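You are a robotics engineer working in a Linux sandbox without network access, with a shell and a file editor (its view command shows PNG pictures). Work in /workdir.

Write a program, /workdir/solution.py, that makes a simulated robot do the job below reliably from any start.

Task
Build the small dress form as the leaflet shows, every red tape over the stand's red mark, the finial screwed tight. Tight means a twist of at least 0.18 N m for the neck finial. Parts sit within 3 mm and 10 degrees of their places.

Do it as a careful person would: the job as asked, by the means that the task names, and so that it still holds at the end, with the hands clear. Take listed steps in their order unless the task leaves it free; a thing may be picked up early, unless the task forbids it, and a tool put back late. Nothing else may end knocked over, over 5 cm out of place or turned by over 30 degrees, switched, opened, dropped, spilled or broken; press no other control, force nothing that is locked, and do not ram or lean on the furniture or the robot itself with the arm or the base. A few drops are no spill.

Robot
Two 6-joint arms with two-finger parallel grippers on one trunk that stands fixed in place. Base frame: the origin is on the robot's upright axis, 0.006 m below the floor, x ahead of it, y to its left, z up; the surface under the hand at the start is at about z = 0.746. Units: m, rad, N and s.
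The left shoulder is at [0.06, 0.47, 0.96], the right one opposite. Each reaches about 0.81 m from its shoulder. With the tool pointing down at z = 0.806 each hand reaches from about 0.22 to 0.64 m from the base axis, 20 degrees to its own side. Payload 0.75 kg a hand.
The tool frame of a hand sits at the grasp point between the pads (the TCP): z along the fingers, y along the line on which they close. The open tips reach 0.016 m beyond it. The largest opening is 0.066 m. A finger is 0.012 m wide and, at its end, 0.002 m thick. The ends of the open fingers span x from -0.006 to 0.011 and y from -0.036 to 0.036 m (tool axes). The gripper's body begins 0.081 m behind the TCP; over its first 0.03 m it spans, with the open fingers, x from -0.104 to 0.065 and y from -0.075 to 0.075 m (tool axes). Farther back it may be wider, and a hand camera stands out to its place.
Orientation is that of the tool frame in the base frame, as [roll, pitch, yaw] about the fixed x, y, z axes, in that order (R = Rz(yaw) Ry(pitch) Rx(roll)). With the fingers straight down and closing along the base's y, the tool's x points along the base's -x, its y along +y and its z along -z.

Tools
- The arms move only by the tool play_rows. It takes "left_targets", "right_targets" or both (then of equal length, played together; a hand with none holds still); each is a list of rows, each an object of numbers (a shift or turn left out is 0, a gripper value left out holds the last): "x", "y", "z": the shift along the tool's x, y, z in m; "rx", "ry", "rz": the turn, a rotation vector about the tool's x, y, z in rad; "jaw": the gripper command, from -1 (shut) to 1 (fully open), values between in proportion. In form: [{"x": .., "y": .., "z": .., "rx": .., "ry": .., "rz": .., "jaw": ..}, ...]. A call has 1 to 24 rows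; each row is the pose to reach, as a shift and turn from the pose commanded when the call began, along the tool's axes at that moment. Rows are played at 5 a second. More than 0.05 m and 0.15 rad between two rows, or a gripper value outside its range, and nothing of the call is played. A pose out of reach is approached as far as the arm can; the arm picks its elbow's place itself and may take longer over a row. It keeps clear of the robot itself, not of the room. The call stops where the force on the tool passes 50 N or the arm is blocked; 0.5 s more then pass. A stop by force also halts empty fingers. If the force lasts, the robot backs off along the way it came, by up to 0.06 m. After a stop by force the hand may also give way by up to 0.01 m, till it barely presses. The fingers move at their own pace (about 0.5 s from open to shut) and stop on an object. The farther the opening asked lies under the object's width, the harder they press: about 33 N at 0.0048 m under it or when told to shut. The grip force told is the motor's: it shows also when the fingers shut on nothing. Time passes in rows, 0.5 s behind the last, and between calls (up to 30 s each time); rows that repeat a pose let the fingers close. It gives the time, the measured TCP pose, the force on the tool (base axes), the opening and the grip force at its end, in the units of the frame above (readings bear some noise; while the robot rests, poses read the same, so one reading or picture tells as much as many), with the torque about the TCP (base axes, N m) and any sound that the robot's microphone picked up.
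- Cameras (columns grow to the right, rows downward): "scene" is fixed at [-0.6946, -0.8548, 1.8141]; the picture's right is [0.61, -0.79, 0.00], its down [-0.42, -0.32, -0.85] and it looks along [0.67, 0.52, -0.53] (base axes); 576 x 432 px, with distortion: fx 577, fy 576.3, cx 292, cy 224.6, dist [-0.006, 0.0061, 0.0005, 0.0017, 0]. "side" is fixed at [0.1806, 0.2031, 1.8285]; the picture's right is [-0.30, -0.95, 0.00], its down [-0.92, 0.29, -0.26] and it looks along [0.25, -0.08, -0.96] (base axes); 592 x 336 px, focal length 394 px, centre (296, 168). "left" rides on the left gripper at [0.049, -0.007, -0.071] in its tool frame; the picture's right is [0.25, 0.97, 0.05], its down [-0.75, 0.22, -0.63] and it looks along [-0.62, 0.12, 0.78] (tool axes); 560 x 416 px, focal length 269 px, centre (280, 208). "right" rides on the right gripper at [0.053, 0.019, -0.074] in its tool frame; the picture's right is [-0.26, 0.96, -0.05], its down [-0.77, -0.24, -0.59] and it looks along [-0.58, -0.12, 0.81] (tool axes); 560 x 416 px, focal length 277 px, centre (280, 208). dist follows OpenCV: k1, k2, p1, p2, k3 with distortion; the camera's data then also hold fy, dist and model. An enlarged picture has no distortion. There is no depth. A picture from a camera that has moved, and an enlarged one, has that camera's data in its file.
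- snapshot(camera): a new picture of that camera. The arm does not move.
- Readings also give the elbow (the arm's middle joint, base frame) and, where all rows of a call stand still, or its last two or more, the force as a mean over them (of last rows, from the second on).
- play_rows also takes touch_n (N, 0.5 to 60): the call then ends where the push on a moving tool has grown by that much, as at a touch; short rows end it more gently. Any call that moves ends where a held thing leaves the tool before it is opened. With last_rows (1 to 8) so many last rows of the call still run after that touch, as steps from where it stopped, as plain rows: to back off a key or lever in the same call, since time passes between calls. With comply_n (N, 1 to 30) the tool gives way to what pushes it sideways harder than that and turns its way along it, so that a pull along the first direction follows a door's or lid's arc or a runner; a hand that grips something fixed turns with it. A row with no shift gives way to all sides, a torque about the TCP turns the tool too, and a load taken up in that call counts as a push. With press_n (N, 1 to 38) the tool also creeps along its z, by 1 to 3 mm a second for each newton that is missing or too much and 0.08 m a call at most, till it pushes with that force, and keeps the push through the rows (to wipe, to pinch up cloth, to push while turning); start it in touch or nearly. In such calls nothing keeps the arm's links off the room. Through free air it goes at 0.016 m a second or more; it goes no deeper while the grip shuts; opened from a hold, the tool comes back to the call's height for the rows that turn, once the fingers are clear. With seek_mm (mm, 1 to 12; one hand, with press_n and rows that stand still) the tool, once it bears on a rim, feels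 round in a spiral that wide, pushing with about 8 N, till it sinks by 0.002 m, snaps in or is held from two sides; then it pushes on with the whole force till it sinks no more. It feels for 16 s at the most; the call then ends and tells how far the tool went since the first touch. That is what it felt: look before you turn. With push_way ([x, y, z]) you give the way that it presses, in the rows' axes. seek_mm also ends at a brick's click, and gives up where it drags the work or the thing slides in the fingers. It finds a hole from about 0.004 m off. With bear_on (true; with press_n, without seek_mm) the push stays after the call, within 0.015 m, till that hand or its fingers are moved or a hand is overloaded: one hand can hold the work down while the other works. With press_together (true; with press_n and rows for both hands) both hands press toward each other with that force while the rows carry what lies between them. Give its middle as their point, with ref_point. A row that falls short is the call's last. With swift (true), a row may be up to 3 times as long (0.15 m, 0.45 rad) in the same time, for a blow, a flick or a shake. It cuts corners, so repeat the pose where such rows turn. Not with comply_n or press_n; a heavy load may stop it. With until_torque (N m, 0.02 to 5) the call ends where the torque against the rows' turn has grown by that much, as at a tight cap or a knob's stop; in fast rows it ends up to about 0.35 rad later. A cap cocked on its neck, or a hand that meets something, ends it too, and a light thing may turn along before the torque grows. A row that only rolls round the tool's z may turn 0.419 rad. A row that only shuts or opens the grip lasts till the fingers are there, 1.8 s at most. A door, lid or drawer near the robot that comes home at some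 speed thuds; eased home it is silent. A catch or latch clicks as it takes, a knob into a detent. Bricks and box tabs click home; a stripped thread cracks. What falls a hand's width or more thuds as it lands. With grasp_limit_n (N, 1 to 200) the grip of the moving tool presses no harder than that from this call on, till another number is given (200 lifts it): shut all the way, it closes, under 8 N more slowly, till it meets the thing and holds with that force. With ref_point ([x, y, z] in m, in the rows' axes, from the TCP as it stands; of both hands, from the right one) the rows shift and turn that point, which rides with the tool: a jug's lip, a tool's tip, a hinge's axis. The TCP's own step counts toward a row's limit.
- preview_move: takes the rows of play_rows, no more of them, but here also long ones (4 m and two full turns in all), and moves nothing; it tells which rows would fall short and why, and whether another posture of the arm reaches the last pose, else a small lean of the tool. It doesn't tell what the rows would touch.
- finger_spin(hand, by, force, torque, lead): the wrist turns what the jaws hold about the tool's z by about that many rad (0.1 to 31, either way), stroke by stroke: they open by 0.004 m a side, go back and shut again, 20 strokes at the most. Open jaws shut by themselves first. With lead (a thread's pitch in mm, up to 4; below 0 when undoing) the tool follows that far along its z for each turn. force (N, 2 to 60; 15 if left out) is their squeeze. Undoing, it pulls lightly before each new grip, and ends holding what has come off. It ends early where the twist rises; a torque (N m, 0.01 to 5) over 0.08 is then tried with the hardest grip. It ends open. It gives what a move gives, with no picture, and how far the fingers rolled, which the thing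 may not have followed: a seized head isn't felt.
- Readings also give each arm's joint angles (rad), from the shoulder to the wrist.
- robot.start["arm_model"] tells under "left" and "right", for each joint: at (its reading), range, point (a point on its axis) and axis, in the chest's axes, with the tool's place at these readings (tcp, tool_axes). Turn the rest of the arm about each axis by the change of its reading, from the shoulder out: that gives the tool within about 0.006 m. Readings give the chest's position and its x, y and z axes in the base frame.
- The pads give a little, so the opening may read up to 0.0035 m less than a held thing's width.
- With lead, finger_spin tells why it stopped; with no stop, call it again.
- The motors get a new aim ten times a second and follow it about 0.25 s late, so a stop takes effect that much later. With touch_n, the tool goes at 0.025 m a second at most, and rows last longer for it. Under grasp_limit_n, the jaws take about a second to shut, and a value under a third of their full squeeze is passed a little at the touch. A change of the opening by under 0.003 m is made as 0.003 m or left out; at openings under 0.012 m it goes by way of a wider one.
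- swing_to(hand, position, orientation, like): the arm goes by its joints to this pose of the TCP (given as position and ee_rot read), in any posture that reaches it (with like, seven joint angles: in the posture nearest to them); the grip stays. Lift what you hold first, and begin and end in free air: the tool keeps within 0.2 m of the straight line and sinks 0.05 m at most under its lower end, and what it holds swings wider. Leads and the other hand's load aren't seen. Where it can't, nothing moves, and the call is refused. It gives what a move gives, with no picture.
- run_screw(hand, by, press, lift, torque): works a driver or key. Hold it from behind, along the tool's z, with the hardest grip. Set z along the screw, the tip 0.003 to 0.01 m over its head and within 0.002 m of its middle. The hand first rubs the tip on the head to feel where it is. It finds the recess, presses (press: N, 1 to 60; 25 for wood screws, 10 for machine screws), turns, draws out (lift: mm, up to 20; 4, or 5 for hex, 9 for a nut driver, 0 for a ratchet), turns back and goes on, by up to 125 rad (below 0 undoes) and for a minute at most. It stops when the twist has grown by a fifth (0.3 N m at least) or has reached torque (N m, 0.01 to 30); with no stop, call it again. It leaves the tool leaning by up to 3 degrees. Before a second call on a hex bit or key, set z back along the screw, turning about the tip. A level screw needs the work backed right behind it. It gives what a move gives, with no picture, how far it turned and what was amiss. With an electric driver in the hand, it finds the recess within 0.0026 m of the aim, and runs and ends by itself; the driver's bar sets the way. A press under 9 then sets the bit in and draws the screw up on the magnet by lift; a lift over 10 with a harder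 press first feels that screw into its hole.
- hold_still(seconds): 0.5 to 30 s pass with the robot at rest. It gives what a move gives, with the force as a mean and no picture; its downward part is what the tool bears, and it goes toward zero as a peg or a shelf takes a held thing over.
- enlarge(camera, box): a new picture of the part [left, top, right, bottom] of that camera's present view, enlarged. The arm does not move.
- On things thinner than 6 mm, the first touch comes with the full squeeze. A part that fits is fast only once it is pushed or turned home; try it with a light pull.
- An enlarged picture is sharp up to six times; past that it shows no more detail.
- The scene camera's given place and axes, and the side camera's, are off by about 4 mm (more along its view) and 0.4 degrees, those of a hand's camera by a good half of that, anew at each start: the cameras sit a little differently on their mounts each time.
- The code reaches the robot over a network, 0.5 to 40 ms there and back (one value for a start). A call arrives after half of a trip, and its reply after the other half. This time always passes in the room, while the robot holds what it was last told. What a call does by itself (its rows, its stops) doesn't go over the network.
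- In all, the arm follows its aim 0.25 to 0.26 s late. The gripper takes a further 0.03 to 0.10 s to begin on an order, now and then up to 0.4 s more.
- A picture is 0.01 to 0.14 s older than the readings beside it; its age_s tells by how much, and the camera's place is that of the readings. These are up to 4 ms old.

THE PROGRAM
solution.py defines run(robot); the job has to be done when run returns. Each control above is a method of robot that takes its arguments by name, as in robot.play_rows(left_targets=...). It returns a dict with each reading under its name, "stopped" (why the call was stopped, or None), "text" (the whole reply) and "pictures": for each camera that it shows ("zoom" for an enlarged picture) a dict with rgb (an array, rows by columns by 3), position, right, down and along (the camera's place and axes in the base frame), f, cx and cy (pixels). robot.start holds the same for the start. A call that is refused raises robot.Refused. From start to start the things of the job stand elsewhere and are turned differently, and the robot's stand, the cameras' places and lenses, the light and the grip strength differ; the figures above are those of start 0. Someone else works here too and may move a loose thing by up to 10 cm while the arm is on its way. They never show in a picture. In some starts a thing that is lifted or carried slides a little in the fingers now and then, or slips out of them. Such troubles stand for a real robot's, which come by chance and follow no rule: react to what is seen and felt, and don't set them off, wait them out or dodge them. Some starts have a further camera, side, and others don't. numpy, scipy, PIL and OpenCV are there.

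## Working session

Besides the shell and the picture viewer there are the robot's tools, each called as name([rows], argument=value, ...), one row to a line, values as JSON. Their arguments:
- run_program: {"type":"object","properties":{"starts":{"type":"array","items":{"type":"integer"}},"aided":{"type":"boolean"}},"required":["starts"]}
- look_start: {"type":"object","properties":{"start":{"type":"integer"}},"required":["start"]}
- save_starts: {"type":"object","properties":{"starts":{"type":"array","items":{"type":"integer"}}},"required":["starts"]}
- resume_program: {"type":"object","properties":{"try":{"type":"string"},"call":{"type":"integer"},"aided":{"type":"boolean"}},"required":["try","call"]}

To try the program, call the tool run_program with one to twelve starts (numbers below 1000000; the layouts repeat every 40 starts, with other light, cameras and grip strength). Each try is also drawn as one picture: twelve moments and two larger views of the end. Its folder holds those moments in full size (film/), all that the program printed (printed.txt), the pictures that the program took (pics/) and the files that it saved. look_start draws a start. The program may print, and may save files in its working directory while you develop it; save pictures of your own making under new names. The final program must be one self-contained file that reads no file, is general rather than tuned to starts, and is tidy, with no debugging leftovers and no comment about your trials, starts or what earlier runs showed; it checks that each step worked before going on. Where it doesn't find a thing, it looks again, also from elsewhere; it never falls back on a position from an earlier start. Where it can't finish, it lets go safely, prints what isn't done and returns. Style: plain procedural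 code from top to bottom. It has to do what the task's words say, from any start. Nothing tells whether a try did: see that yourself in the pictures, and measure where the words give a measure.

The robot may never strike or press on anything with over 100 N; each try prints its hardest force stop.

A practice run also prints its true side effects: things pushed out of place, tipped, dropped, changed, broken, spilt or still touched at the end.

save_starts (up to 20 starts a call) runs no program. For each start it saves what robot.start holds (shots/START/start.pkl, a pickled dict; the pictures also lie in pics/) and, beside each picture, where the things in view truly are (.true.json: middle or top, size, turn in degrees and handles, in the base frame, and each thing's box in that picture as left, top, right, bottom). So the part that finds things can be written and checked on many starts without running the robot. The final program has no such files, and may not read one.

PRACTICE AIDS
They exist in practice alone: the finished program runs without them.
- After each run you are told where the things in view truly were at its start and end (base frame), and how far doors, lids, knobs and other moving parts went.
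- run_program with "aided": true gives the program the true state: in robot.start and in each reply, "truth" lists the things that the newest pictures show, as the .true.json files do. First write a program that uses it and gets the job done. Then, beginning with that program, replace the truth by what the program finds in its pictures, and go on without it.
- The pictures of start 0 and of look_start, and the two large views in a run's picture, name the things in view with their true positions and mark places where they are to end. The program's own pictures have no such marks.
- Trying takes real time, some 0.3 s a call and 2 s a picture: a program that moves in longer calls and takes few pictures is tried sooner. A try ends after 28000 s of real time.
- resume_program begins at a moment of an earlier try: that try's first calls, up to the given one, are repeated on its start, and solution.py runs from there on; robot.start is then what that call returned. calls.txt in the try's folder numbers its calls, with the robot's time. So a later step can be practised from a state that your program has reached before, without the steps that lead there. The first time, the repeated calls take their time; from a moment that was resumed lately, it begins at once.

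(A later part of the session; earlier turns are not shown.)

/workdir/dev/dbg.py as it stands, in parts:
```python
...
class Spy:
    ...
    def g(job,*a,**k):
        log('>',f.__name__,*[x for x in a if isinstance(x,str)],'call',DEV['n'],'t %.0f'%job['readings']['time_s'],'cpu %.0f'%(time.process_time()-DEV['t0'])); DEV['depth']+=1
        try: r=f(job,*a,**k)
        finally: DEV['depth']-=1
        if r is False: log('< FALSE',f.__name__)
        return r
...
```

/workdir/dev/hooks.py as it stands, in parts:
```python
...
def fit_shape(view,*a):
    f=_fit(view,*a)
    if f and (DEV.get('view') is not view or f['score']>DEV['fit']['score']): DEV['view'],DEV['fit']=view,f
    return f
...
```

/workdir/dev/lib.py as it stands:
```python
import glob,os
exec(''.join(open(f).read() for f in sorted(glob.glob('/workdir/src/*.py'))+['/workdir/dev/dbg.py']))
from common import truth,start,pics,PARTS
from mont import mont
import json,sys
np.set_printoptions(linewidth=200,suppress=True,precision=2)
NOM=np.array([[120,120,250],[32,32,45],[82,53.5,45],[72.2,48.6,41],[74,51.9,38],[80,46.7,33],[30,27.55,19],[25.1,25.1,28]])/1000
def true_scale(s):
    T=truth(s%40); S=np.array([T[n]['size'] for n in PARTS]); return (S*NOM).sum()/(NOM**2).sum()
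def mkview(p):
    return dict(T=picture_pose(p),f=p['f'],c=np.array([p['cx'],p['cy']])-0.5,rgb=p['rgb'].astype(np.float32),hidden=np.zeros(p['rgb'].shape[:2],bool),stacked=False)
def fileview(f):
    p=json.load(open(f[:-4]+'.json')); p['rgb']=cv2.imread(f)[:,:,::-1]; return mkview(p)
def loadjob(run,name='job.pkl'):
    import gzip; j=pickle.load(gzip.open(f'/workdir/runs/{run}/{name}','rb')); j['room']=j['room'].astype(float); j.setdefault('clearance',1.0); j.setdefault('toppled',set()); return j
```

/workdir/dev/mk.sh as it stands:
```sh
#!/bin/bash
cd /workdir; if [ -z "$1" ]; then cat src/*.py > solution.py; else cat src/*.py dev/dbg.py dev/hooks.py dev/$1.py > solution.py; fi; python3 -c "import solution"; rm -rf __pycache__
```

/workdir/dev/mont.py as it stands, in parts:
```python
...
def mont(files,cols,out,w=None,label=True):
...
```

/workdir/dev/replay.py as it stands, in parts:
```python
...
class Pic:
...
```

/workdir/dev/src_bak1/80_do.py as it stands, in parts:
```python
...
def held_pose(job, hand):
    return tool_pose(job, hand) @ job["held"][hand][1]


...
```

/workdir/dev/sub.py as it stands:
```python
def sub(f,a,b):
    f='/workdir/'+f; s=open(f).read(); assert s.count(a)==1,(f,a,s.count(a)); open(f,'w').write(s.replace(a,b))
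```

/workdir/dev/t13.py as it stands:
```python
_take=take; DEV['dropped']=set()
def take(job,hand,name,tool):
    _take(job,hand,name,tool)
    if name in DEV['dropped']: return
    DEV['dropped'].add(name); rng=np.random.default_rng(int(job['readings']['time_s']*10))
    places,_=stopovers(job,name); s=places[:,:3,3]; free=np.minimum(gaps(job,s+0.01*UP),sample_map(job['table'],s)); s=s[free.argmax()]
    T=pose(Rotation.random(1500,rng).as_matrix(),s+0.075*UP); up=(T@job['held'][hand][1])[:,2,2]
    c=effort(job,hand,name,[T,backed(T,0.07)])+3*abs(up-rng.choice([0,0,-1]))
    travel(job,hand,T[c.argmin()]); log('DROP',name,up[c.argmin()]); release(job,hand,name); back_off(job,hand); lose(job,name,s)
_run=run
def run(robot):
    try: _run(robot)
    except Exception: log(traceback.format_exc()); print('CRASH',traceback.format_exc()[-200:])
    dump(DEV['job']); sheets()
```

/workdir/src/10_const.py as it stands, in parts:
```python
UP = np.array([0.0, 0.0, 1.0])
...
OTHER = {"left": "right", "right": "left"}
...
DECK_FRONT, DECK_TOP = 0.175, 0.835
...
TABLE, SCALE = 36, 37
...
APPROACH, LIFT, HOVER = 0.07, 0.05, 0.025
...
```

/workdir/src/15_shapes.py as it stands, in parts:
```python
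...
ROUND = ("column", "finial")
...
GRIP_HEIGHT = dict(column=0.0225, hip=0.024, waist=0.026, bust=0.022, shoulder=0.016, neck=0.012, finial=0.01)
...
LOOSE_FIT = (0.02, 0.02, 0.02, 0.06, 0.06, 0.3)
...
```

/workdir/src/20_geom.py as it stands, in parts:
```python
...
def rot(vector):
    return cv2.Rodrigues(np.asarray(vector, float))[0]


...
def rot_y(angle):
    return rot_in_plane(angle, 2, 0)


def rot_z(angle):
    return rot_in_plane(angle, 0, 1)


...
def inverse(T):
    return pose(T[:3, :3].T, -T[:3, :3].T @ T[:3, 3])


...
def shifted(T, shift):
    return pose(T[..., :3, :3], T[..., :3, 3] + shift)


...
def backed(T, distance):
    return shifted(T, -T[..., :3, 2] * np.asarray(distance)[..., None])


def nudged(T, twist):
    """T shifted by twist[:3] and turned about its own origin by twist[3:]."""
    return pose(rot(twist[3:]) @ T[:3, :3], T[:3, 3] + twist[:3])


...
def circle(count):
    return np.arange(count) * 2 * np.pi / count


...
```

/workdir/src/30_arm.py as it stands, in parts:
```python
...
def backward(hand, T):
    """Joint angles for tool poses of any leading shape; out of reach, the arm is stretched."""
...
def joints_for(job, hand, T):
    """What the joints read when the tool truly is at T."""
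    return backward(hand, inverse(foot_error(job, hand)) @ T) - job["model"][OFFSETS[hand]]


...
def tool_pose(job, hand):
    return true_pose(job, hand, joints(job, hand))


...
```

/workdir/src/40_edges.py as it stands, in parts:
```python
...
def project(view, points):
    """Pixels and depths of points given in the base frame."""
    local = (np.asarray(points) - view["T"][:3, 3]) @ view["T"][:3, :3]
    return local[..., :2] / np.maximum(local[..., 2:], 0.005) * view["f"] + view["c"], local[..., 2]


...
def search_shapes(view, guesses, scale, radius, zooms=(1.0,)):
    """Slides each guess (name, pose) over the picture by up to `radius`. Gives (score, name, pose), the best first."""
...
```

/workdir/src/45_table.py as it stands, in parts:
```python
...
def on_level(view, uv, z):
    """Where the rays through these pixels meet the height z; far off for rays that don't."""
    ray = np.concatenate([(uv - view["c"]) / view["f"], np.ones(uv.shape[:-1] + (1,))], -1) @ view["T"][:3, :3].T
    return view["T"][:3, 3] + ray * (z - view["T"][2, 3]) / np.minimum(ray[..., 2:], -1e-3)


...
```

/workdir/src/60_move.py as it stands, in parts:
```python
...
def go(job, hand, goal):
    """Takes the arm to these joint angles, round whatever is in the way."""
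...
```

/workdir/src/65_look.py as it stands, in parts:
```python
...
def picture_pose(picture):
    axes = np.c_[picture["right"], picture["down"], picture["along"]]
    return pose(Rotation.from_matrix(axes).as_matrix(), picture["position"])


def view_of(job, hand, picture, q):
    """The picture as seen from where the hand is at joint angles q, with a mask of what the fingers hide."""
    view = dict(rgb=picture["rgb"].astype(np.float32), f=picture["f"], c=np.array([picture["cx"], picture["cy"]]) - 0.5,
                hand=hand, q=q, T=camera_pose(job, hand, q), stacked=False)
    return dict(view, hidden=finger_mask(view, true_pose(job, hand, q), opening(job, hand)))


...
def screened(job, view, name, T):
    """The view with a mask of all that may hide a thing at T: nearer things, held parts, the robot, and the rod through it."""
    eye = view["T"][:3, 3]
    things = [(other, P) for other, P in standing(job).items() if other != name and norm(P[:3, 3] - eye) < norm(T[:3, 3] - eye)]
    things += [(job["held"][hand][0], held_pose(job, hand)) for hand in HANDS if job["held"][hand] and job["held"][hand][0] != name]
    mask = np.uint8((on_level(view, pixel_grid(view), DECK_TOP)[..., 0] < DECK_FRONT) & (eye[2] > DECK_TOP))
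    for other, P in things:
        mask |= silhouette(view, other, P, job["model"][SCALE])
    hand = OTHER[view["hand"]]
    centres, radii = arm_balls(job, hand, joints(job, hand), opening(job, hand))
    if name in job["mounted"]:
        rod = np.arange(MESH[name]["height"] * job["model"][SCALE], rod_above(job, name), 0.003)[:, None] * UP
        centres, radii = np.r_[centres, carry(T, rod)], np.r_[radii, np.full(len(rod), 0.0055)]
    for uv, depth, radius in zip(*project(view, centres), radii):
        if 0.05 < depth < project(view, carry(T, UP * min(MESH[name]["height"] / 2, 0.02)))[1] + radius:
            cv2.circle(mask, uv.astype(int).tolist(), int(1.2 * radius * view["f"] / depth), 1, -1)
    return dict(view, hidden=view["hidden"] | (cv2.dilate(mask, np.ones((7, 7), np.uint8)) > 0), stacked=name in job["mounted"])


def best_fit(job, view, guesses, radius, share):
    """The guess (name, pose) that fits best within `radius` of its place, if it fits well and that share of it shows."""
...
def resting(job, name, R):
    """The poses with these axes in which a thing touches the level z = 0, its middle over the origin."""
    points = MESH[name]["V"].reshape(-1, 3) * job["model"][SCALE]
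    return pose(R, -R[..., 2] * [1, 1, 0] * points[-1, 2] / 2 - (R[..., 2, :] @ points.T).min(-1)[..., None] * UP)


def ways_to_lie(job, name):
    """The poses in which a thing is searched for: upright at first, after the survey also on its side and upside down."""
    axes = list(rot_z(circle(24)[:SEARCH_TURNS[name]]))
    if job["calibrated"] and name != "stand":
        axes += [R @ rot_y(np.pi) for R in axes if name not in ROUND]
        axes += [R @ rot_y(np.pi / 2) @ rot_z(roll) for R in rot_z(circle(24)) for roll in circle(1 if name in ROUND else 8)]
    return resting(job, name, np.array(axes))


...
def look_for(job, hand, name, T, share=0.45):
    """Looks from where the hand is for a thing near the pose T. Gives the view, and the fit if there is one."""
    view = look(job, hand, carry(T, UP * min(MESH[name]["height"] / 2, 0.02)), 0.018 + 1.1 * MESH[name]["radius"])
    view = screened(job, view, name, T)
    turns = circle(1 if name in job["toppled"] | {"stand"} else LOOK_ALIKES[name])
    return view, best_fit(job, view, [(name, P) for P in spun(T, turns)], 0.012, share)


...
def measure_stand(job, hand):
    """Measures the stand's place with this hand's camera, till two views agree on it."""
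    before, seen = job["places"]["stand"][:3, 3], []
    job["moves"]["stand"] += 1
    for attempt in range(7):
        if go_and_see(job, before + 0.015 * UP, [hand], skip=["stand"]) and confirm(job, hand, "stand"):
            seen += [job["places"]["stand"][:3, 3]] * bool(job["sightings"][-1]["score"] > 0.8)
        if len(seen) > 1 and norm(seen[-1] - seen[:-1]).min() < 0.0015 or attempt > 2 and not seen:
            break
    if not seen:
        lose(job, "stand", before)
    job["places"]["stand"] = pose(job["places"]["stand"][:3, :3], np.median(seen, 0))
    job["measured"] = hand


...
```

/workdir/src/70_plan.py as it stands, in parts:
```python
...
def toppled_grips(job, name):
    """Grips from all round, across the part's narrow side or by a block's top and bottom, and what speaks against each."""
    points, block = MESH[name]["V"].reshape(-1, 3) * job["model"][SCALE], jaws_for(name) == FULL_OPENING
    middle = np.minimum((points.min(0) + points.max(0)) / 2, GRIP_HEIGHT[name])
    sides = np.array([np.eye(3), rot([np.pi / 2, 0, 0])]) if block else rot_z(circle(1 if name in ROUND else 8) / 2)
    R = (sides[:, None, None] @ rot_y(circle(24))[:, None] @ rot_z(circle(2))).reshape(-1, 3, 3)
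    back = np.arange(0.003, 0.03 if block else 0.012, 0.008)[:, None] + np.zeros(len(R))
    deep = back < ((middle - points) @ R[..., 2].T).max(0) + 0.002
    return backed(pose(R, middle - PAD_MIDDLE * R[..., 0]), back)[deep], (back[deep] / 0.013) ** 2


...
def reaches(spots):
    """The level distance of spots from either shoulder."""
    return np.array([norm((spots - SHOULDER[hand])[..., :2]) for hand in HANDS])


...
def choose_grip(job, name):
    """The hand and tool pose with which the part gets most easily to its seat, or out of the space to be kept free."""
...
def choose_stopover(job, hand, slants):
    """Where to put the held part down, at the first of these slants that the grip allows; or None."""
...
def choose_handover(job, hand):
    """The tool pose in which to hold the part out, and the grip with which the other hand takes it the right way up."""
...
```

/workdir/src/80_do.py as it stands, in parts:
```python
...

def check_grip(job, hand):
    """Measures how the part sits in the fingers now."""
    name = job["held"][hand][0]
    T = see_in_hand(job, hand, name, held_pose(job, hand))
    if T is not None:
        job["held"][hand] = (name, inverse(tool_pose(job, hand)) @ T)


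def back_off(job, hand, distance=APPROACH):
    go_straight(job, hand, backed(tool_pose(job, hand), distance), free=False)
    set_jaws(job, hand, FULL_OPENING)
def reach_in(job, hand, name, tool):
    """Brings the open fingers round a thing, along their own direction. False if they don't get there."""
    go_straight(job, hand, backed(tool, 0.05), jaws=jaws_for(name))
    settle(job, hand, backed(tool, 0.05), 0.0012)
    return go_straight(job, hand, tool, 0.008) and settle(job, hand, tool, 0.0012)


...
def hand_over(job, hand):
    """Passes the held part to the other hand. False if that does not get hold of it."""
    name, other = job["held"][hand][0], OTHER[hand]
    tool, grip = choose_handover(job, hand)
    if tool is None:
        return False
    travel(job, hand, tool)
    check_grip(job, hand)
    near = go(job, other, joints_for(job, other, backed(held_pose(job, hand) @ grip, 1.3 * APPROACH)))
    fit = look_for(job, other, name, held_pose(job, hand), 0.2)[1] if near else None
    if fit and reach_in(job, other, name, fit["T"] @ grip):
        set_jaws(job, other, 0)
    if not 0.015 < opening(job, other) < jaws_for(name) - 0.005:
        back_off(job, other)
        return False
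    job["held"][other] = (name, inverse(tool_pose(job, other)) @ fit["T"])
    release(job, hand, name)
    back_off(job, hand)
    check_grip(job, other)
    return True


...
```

View /workdir/dev/m.png

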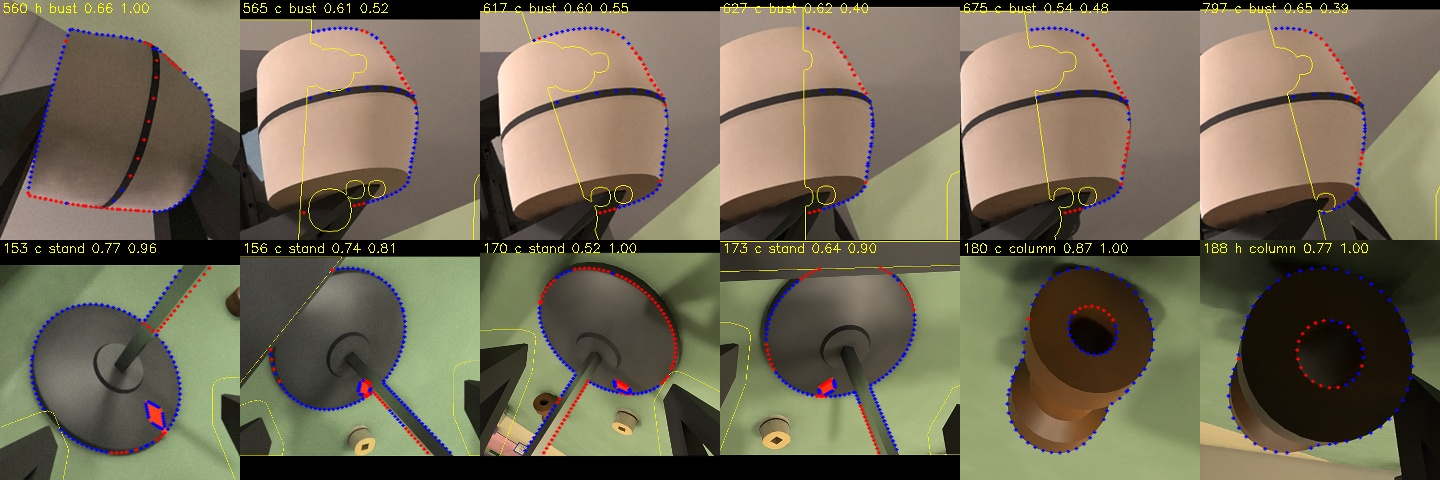

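```bash
cd /workdir/dev; cat > tmpe.py <<'E'
from sub import sub
sub('src/65_look.py','& (eye[2] > DECK_TOP))','& (T[2, 3] < DECK_TOP < eye[2]))')
sub('src/65_look.py','''["score"] > 0.8)''','''["score"] > 0.8 - 0.03 * attempt)''')
sub('src/65_look.py','attempt > 2 and not seen','attempt > 3 and not seen')
sub('src/70_plan.py','circle(1 if name in ROUND else 8) / 2','circle(2 if name in ROUND else 8) / 2')
sub('src/80_do.py','''    """Measures how the part sits in the fingers now."""''','''    """Measures how the part sits in the fingers now. False if it cannot be made out."""''')
sub('src/80_do.py','''        job["held"][hand] = (name, inverse(tool_pose(job, hand)) @ T)


def back_off''','''        job["held"][hand] = (name, inverse(tool_pose(job, hand)) @ T)
    return T is not None


def back_off''')
sub('src/80_do.py','''    check_grip(job, hand)
    near = go(job, other, joints_for(job, other, backed(held_pose(job, hand) @ grip, 1.3 * APPROACH)))
    fit = look_for(job, other, name, held_pose(job, hand), 0.2)[1] if near else None
    if fit and reach_in(job, other, name, fit["T"] @ grip):
''','''    if not check_grip(job, hand) or not go(job, other, joints_for(job, other, backed(held_pose(job, hand) @ grip, 1.3 * APPROACH))):
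        return False
    fit = look_for(job, other, name, held_pose(job, hand), 0.25)[1]
    T = fit["T"] if fit else held_pose(job, hand)
    if reach_in(job, other, name, T @ grip):
''')
sub('src/80_do.py','inverse(tool_pose(job, other)) @ fit["T"])','inverse(tool_pose(job, other)) @ T)')
E
python3 tmpe.py; cat > tmpa.py <<'E'
from replay import *
run='040_start1'
C=[(int(l.split()[0]),'enlarge' in l,l) for l in open(f'/workdir/runs/{run}/calls.txt') if 'enlarge' in l or 'snapshot' in l]
F=[Pic(run,n).file for n,z,l in C if 448<n<500 or 691<n<720]
mont(F[:56],8,'/workdir/dev/m.png',220)
E
python3 tmpa.py
```

```text
(no output)
```

View /workdir/dev/m.png

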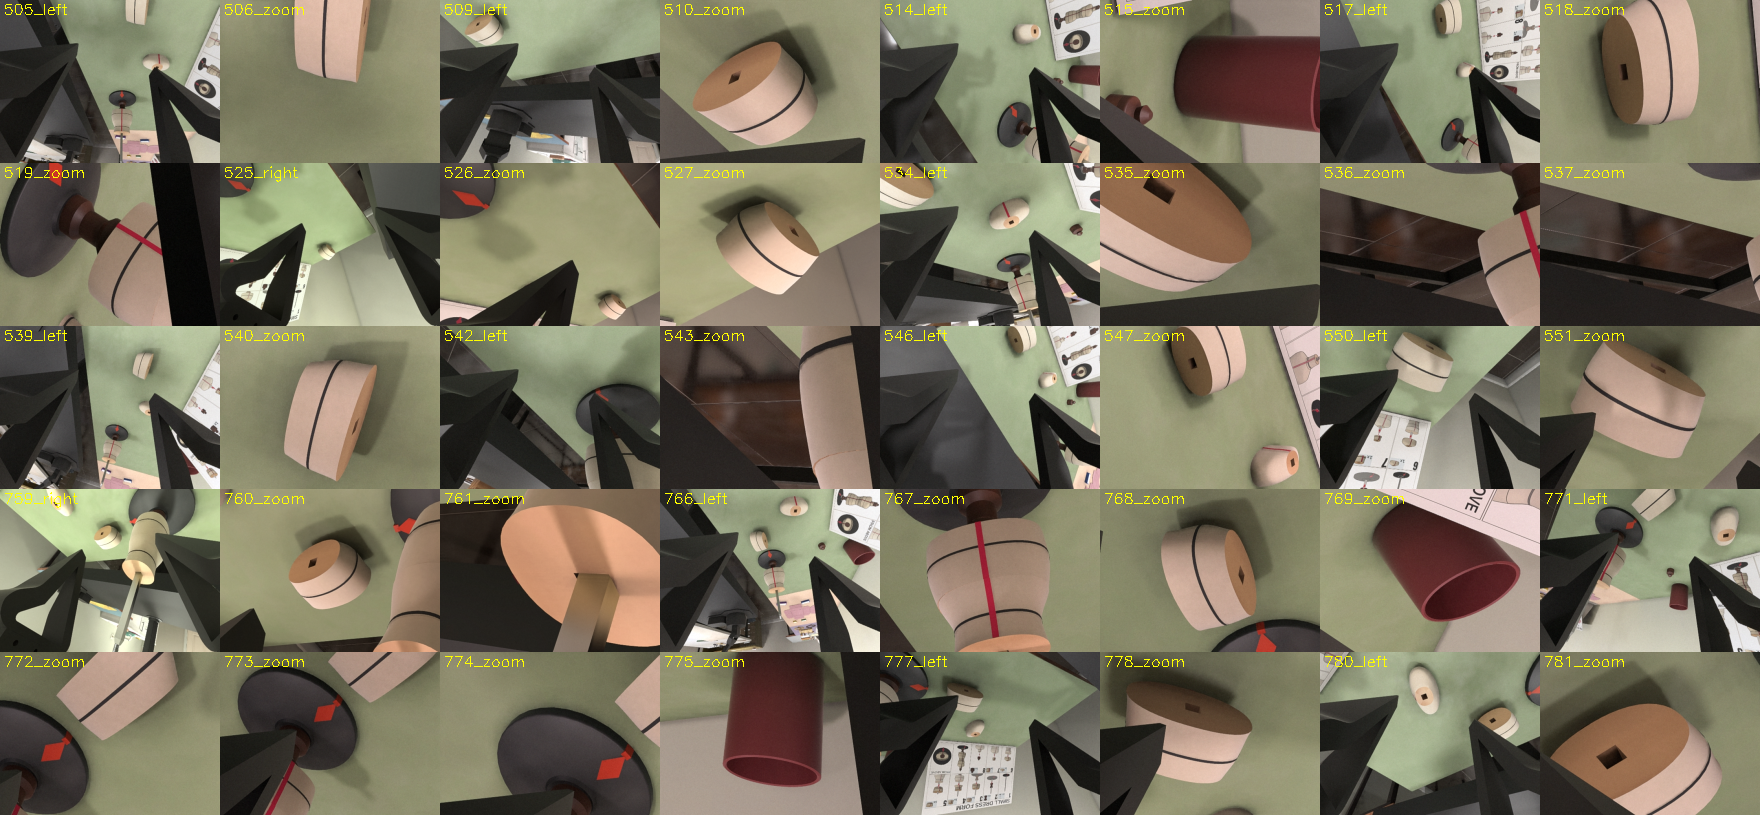

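```bash
cd /workdir/dev; cat > tmpa.py <<'E'
from replay import *
import time
run='040_start1'; job=loadjob(run)
def V(n,hand):
    f=f'/workdir/runs/{run}/pics/{n}_zoom.png'; p=json.load(open(f[:-4]+'.json')); p['rgb']=cv2.imread(f)[:,:,::-1]
    return view_of(job,hand,p,backward(hand,picture_pose(p)@inverse(job['mount'][hand])))
for tilts,rolls in (((0,),8),((-.22,0,.22),4),((-.24,-.12,0,.12,.24),4)):
  o=[]; t=time.time()
  for n,h in ((510,'left'),(518,'left'),(527,'right'),(540,'left'),(551,'left'),(760,'right'),(768,'left'),(778,'left')):
    v=V(n,h); foot=np.r_[[.398,.314] if n<700 else [.351,.055],job['model'][TABLE]]; foot[:2]=on_level(v,project(v,foot+0.028*UP)[0],foot[2]+0.016)[:2]
    ax=np.array([R@rot_y(np.pi/2+t_)@rot_z(r) for R in rot_z(circle(24)) for r in circle(rolls) for t_ in tilts])
    G=[('bust',T) for T in shifted(resting(job,'bust',ax),foot)]; sc=job['model'][SCALE]
    S=search_shapes(v,G,sc,0.03,(0.96,1,1.04,1.08))[:5]; F=[fit_shape(v,'bust',T,sc,LOOSE_FIT,2.5) for _,_,T in S]; b=max(F,key=lambda f:f['score']); b2=fit_shape(v,'bust',b['T'],sc,LOOSE_FIT,4)
    f=best_fit(job,v,G,0.03,0.65)
    o.append('%.2f/%.2f/%.2f'%(f['score'] if f else 0,b['score'],b2['score']))
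  print(*o,round(time.time()-t))
E
python3 tmpa.py
```

```text
0.00/0.47/0.46 0.79/0.79/0.80 0.00/0.34/0.49 0.00/0.41/0.96 0.89/0.89/0.90 0.00/0.32/0.39 0.00/0.39/0.39 0.00/0.40/0.41 4
0.92/0.92/0.90 0.80/0.80/0.80 0.84/0.84/0.84 0.96/0.96/0.96 0.89/0.89/0.90 0.90/0.90/0.91 0.89/0.89/0.89 0.93/0.93/0.93 6
0.92/0.92/0.90 0.80/0.80/0.80 0.84/0.84/0.84 0.96/0.96/0.96 0.89/0.89/0.90 0.90/0.90/0.90 0.89/0.89/0.89 0.93/0.93/0.93 8
```

```bash
cd /workdir/dev; python3 - <<'E'
from sub import sub
sub('src/65_look.py','''        axes += [R @ rot_y(np.pi / 2) @ rot_z(roll) for R in rot_z(circle(24)) for roll in circle(1 if name in ROUND else 8)]
''','''        rolls = circle(1 if name in ROUND else 16 if name == "neck" else 4)[:4]
        axes += [R @ rot_y(tilt) @ rot_z(roll) for R in rot_z(circle(24)) for tilt in np.radians([78, 91, 104]) for roll in rolls]
''')
E
cat > tmpa.py <<'E'
from lib import *
import time
for run,name in (('040_start1','finial'),('040_start43','column'),('039_start3','neck')):
  job=loadjob(run); job['clearance']=1; P=job['places'][name]; print(name,P[:3,3],P[:3,2],reaches(P[:3,3]))
  for a in range(0,360,45):
    job['places'][name]=Q=nudged(P,np.r_[0,0,0,0,0,np.radians(a)]); t=time.time(); c=choose_grip(job,name)
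    if not c: print(a,None); continue
    h,T=c; g=inverse(Q)@T; j=dict(job,held={h:(name,inverse(g)),OTHER[h]:None},places={n:T for n,T in job['places'].items() if n!=name})
    s=choose_stopover(j,h,rot_y(np.zeros(1)))
    print(a,h,'world dip %d part dip %d roll %d'%(np.degrees(np.arcsin(-T[2,2])),np.degrees(np.arctan2(-g[2,2],-g[2,0])),np.degrees(np.arcsin(T[2,1]))),g[:3,3]*1000,'direct' if s is not None else 'handover' if choose_handover(j,h)[0] is not None else 'NONE',round(time.time()-t))
E
python3 tmpa.py
```

```text
finial [0.28 0.11 0.76] [ 0.98 -0.2  -0.08] [0.42 0.62]
0 left world dip 64 part dip -30 roll 0 [-10.78   0.     6.67] handover 2
45 left world dip 64 part dip -30 roll 0 [-10.78  -0.     6.67] handover 2
90 left world dip 64 part dip -30 roll 0 [-10.78   0.     6.67] handover 2
135 left world dip 64 part dip -149 roll 0 [-8.28  0.    2.33] handover 2
180 left world dip 79 part dip -15 roll 0 [-11.27   0.     9.57] handover 2
225 left world dip 64 part dip -30 roll 0 [-10.78  -0.     6.67] handover 2
270 left world dip 49 part dip -135 roll 0 [-6.01  0.    0.45] handover 2
315 left world dip 79 part dip -14 roll 0 [-11.27  -0.     9.57] handover 2
column [ 0.33 -0.08  0.75] [-0.8   0.61  0.  ] [0.61 0.48]
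0 right world dip 44 part dip -45 roll 0 [-9.55  0.   16.49] handover 3
45 right world dip 56 part dip -150 roll 15 [-7.99  2.14 14.83] handover 2
90 right world dip 56 part dip 30 roll -15 [-7.99  2.14 30.17] direct 2
135 right world dip 60 part dip 30 roll 0 [-8.28  0.   30.17] direct 2
180 right world dip 56 part dip 29 roll -15 [-7.99  2.14 30.17] direct 2
225 right world dip 56 part dip 29 roll 14 [-7.99 -2.14 30.17] direct 2
270 left world dip 45 part dip 135 roll 0 [-9.55  0.   28.51] direct 2
315 right world dip 44 part dip -45 roll 0 [-9.55 -0.   16.49] handover 3
neck [ 0.57 -0.09  0.75] [-0.35  0.93 -0.06] [0.76 0.64]
0 None
45 None
90 None
135 None
180 None
225 None
270 right world dip 48 part dip -135 roll 1 [-4.25 -4.2   0.22] handover 4
315 right world dip 48 part dip -135 roll 1 [-4.25 -4.2   0.22] handover 4
```

```bash
cd /workdir/dev; python3 - <<'E'
from sub import sub
sub('src/70_plan.py','''    middle = np.minimum((points.min(0) + points.max(0)) / 2, GRIP_HEIGHT[name])
    sides = np.array([np.eye(3), rot([np.pi / 2, 0, 0])]) if block else rot_z(circle(2 if name in ROUND else 8) / 2)
''','''    middle = np.maximum((points.min(0) + points.max(0)) / 2, [-1, -1, 0.013])
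    sides = rot_z(circle(1 if block else 2 if name in ROUND else 8) / 2)
    sides = sides if name in ROUND else np.r_[sides, [rot([np.pi / 2, 0, 0])]]
''')
E
python3 tmpa.py
```

```text
finial [0.28 0.11 0.76] [ 0.98 -0.2  -0.08] [0.42 0.62]
0 left world dip 64 part dip -30 roll 0 [-10.78  -0.    11.76] handover 2
45 left world dip 40 part dip 135 roll 0 [-9.55 -0.   21.11] direct 2
90 left world dip 40 part dip 134 roll 0 [-9.55  0.   21.11] direct 2
135 left world dip 64 part dip -149 roll 0 [-8.28 -0.    7.43] handover 2
180 left world dip 49 part dip -135 roll 0 [-6.01  0.    5.55] handover 2
225 left world dip 64 part dip -30 roll 0 [-10.78   0.    11.76] handover 2
270 left world dip 64 part dip -30 roll 0 [-10.78   0.    11.76] handover 2
315 left world dip 79 part dip -14 roll 0 [-11.27   0.    14.66] handover 2
column [ 0.33 -0.08  0.75] [-0.8   0.61  0.  ] [0.61 0.48]
0 right world dip 44 part dip -45 roll 0 [-9.55  0.   17.12] handover 2
45 right world dip 56 part dip -150 roll 15 [-7.99  2.14 15.46] handover 2
90 right world dip 56 part dip 30 roll -15 [-7.99  2.14 30.79] direct 2
135 right world dip 60 part dip 30 roll 0 [-8.28  0.   30.79] direct 2
180 right world dip 56 part dip 29 roll -15 [-7.99  2.14 30.79] direct 2
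225 right world dip 56 part dip 29 roll 14 [-7.99 -2.14 30.79] direct 2
270 left world dip 45 part dip 135 roll 0 [-9.55  0.   29.14] direct 2
315 right world dip 44 part dip -45 roll 0 [-9.55 -0.   17.12] handover 3
neck [ 0.57 -0.09  0.75] [-0.35  0.93 -0.06] [0.76 0.64]
0 right world dip 58 part dip -170 roll 3 [-11.27  -0.38  13.  ] handover 6
45 right world dip 73 part dip -175 roll 3 [-10.78  -3.28  13.  ] handover 6
90 right world dip 41 part dip 135 roll 1 [-6.75 -6.7  19.01] direct 6
135 right world dip 41 part dip 135 roll 1 [-6.75 -6.7  19.01] direct 6
180 right world dip 45 part dip 70 roll -3 [  2.5  -10.95  13.  ] handover 6
225 right world dip 45 part dip 67 roll -3 [  2.5  -10.95  13.  ] handover 6
270 right world dip 48 part dip -45 roll -1 [-6.75 -6.7   6.99] handover 6
315 right world dip 48 part dip -135 roll 1 [-4.25 -4.2   3.45] handover 6
```

```bash
cd /workdir/dev; sed -i "s/s+0.075\*UP/s+(0.026 if name in ROUND else 0.04 if name=='neck' else 0.075)*UP/; s/DEV\['dropped'\]=set()/DEV['dropped']={'hip'}/" t13.py; cd ..; dev/mk.sh t13
```

```text
(no output)
```

run_program(starts=[83,98,41,13], aided=true)

```text
start 83: the program ran to its end; ended at 2001 s after 1462 calls; force stops 0; side effects: none; picture: runs/041_start83/film.png
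truly, at the start (base frame, m): dress form stand middle [0.278, 0.078, 0.86], turned 74.0 degrees; turned column middle [0.309, 0.298, 0.755], turned 16.0 degrees; hip block middle [0.24, 0.326, 0.755], turned 41.0 degrees; waist block middle [0.321, 0.445, 0.753], turned 75.0 degrees; bust block middle [0.271, -0.266, 0.751], turned 158.0 degrees; shoulder block middle [0.52, -0.03, 0.748], turned -147.0 degrees; neck block middle [0.377, 0.016, 0.741], turned 131.0 degrees; neck finial middle [0.35, 0.252, 0.746], turned -107.0 degrees; dress form leaflet middle [0.553, 0.361, 0.858], turned -83.0 degrees
truly, at the end (base frame, m): dress form stand middle [0.28, 0.086, 0.86], turned 42.0 degrees; turned column middle [0.281, 0.085, 0.775], turned -168.0 degrees; hip block middle [0.279, 0.087, 0.821], turned 41.0 degrees; waist block middle [0.28, 0.087, 0.866], turned 46.0 degrees; bust block middle [0.283, 0.084, 0.906], turned 41.0 degrees; shoulder block middle [0.28, 0.085, 0.943], turned 41.0 degrees; neck block middle [0.28, 0.086, 0.969], turned 40.0 degrees; neck finial middle [0.28, 0.086, 0.994], turned 141.0 degrees; floss box middle [0.307, -0.534, 0.741], turned 19.0 degrees
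truly, parts that move: pink mailer left inner wall turns from 90 (shut) to 0 (open) degrees: 0 at the start, 0 to 0 on the way, 0 at the end; pink mailer left wall top turns from 90 (shut) to 0 (open) degrees: 0 at the start, 0 to 0 on the way, 0 at the end; pink mailer left outer wall turns from 90 (shut) to 0 (open) degrees: -0 at the start, -0 to -0 on the way, -0 at the end; pink mailer left front ear turns from 90 (shut) to 0 (open) degrees: -0 at the start, -0 to -0 on the way, -0 at the end; pink mailer left back ear turns from 90 (shut) to 0 (open) degrees: 0 at the start, 0 to 0 on the way, 0 at the end
setback: the column is not where it should be
setback: the left hand finds no free way
setback: the bust is not where it should be
setback: the shoulder is not where it should be
setback: the neck is not where it should be
setback: the left hand finds no free way
The dress form is built and its finial is tight.

start 98: the program ran to its end; ended at 727 s after 397 calls; force stops 0; side effects: none; picture: runs/041_start98/film.png
truly, at the start (base frame, m): dress form stand middle [0.332, -0.191, 0.857], turned -122.0 degrees; turned column middle [0.435, 0.019, 0.76], turned 150.0 degrees; hip block middle [0.489, 0.171, 0.76], turned -11.0 degrees; waist block middle [0.536, -0.158, 0.758], turned 37.0 degrees; bust block middle [0.474, -0.395, 0.756], turned -164.0 degrees; shoulder block middle [0.297, -0.466, 0.754], turned -149.0 degrees; neck block middle [0.295, -0.306, 0.747], turned 109.0 degrees; neck finial middle [0.507, -0.33, 0.752], turned -129.0 degrees; folded embroidered t-shirt middle [0.383, 0.826, 0.769], turned -33.0 degrees; folded embroidered t-shirt middle [0.375, 0.82, 0.748], turned -35.0 degrees
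truly, at the end (base frame, m): dress form stand middle [0.294, -0.222, 0.857], turned -115.0 degrees; turned column middle [0.294, -0.221, 0.779], turned -74.0 degrees; hip block middle [0.296, -0.223, 0.821], turned -113.0 degrees; waist block middle [0.347, 0.05, 0.761], turned 148.0 degrees; bust block middle [0.474, -0.395, 0.756], turned -164.0 degrees; shoulder block middle [0.297, -0.466, 0.754], turned -149.0 degrees; neck block middle [0.295, -0.306, 0.747], turned 109.0 degrees; neck finial middle [0.507, -0.33, 0.752], turned -129.0 degrees
setback: the column is not where it should be
setback: the waist is not where it should be
setback: the waist is not where it should be
setback: the waist cannot be reached
setback: the waist cannot be reached
setback: the waist cannot be reached
setback: the waist cannot be reached
setback: the waist cannot be reached
setback: the waist cannot be reached
setback: the waist cannot be reached
setback: the waist cannot be reached
setback: the waist cannot be reached
setback: the waist cannot be reached
setback: the waist cannot be reached
setback: the waist cannot be reached
setback: the waist cannot be reached
Not done: the waist cannot be reached. Still to be fitted: waist, bust, shoulder, neck, finial.

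start 41: the program ran to its end; ended at 1488 s after 903 calls; force stops 0; side effects: none; picture: runs/041_start41/film.png
truly, at the start (base frame, m): dress form stand middle [0.375, -0.079, 0.881], turned -177.0 degrees; turned column middle [0.503, -0.048, 0.77], turned 178.0 degrees; hip block middle [0.622, -0.211, 0.77], turned 139.0 degrees; waist block middle [0.505, -0.362, 0.768], turned -138.0 degrees; bust block middle [0.332, 0.188, 0.766], turned -102.0 degrees; shoulder block middle [0.478, 0.149, 0.764], turned 169.0 degrees; neck block middle [0.365, -0.254, 0.756], turned 109.0 degrees; neck finial middle [0.598, -0.043, 0.761], turned -179.0 degrees
truly, at the end (base frame, m): dress form stand middle [0.375, -0.079, 0.881], turned -178.0 degrees; turned column middle [0.376, -0.079, 0.792], turned 132.0 degrees; hip block middle [0.375, -0.081, 0.84], turned -178.0 degrees; waist block middle [0.375, -0.08, 0.886], turned -178.0 degrees; bust block middle [0.375, -0.076, 0.929], turned -177.0 degrees; shoulder block middle [0.375, -0.078, 0.967], turned -178.0 degrees; neck block middle [0.375, -0.079, 0.995], turned -178.0 degrees; neck finial middle [0.375, -0.079, 1.021], turned -123.0 degrees; floss box middle [0.376, -0.612, 0.754], turned -14.0 degrees
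truly, parts that move: pink mailer left inner wall turns from 90 (shut) to 0 (open) degrees: 0 at the start, 0 to 0 on the way, 0 at the end; pink mailer left wall top turns from 90 (shut) to 0 (open) degrees: 0 at the start, 0 to 0 on the way, 0 at the end; pink mailer left outer wall turns from 90 (shut) to 0 (open) degrees: -0 at the start, -0 to -0 on the way, -0 at the end; pink mailer left back ear turns from 90 (shut) to 0 (open) degrees: 0 at the start, 0 to 0 on the way, 0 at the end; pink mailer left front ear turns from 90 (shut) to 0 (open) degrees: -0 at the start, -0 to -0 on the way, -0 at the end
setback: the column is not where it should be
setback: the column is not where it should be
setback: the waist is not where it should be
setback: the right hand finds no free way
setback: the shoulder is not where it should be
setback: the neck is not where it should be
setback: the finial is not where it should be
The dress form is built and its finial is tight.

start 13: the program ran to its end; ended at 701 s after 498 calls; force stops 0; side effects: none; picture: runs/041_start13/film.png
truly, at the start (base frame, m): dress form stand middle [0.279, 0.12, 0.87], turned 2.0 degrees; turned column middle [0.194, 0.27, 0.771], turned -161.0 degrees; hip block middle [0.392, 0.044, 0.771], turned 89.0 degrees; waist block middle [0.306, -0.264, 0.769], turned 71.0 degrees; bust block middle [0.367, 0.241, 0.768], turned -75.0 degrees; shoulder block middle [0.268, 0.381, 0.765], turned -103.0 degrees; neck block middle [0.371, -0.163, 0.758], turned -92.0 degrees; neck finial middle [0.273, 0.023, 0.763], turned -13.0 degrees; floss box middle [0.302, -0.536, 0.758], turned 28.0 degrees; needle box middle [0.463, -0.564, 0.757], turned 24.0 degrees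; pink mailer left inner wall middle [0.388, -0.66, 0.751], turned to 0.0 degrees (shut 90.0, open 0.0); dress form leaflet middle [0.58, 0.323, 0.89], turned -83.0 degrees; pink mailer left wall top middle [0.392, -0.697, 0.751], turned to 0.0 degrees (shut 90.0, open 0.0); pink mailer left outer wall middle [0.396, -0.734, 0.751], turned to -0.0 degrees (shut 90.0, open 0.0); pink mailer left back ear middle [0.489, -0.735, 0.751], turned to 0.0 degrees (shut 90.0, open 0.0); pink mailer left front ear middle [0.306, -0.756, 0.751], turned to -0.0 degrees (shut 90.0, open 0.0)
truly, at the end (base frame, m): dress form stand middle [0.297, 0.13, 0.87], turned -12.0 degrees; turned column middle [0.298, 0.13, 0.79], turned -75.0 degrees; hip block middle [0.392, 0.044, 0.771], turned 89.0 degrees; waist block middle [0.306, -0.264, 0.769], turned 71.0 degrees; bust block middle [0.367, 0.241, 0.768], turned -75.0 degrees; shoulder block middle [0.268, 0.381, 0.765], turned -103.0 degrees; neck block middle [0.371, -0.163, 0.758], turned -92.0 degrees; neck finial middle [0.273, 0.023, 0.763], turned -13.0 degrees; floss box middle [0.302, -0.536, 0.758], turned 28.0 degrees
truly, parts that move: pink mailer left inner wall turns from 90 (shut) to 0 (open) degrees: 0 at the start, 0 to 0 on the way, 0 at the end; pink mailer left wall top turns from 90 (shut) to 0 (open) degrees: 0 at the start, 0 to 0 on the way, 0 at the end; pink mailer left outer wall turns from 90 (shut) to 0 (open) degrees: -0 at the start, -0 to -0 on the way, -0 at the end; pink mailer left back ear turns from 90 (shut) to 0 (open) degrees: 0 at the start, 0 to 0 on the way, 0 at the end; pink mailer left front ear turns from 90 (shut) to 0 (open) degrees: -0 at the start, -0 to -0 on the way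, -0 at the end; pink mailer left lid wing turns from 90 (shut) to 0 (open) degrees: 0 at the start, 0 to 0 on the way, 0 at the end
setback: the column is not where it should be
setback: the column is not where it should be
setback: the left hand finds no free way
setback: the column is not where it should be
Not done: the column cannot be found. Still to be fitted: column, hip, waist, bust, shoulder, neck, finial.
```

```bash
cd /workdir; wc -l src/*.py; ls runs | tail -20; cat dev/mk.sh; cat dev/sumr.sh
```

```text
    7 src/00_head.py
   59 src/10_const.py
   42 src/15_shapes.py
   93 src/20_geom.py
   83 src/30_arm.py
  257 src/40_edges.py
   77 src/45_table.py
   53 src/50_calib.py
  133 src/55_map.py
  152 src/60_move.py
  270 src/65_look.py
  275 src/70_plan.py
  335 src/80_do.py
   82 src/88_job.py
 1918 total
035_start36
035_start37
035_start38
035_start39
035_start40
035_start43
035_start45
036_start35
037_start35
038_start33
039_start18
039_start3
040_start1
040_start38
040_start43
040_start58
041_start13
041_start41
041_start83
041_start98
#!/bin/bash
cd /workdir; if [ -z "$1" ]; then cat src/*.py > solution.py; else cat src/*.py dev/dbg.py dev/hooks.py dev/$1.py > solution.py; fi; python3 -c "import solution"; rm -rf __pycache__
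#!/bin/bash
# usage: sumr.sh RUNNUMBER
cd /workdir/runs; for d in $(ls -d $1_start* | sort -t t -k3 -n); do echo "== $d $(grep -c . $d/calls.txt) calls: $(grep -E 'SETBACK|Traceback' $d/log.txt | sed 's/ *SETBACK //; s/ is not where it should be/?/; s/ the / /' | tr '\n' ';' | cut -c1-400) | $(tail -1 $d/printed.txt | cut -c1-100)"; done
```

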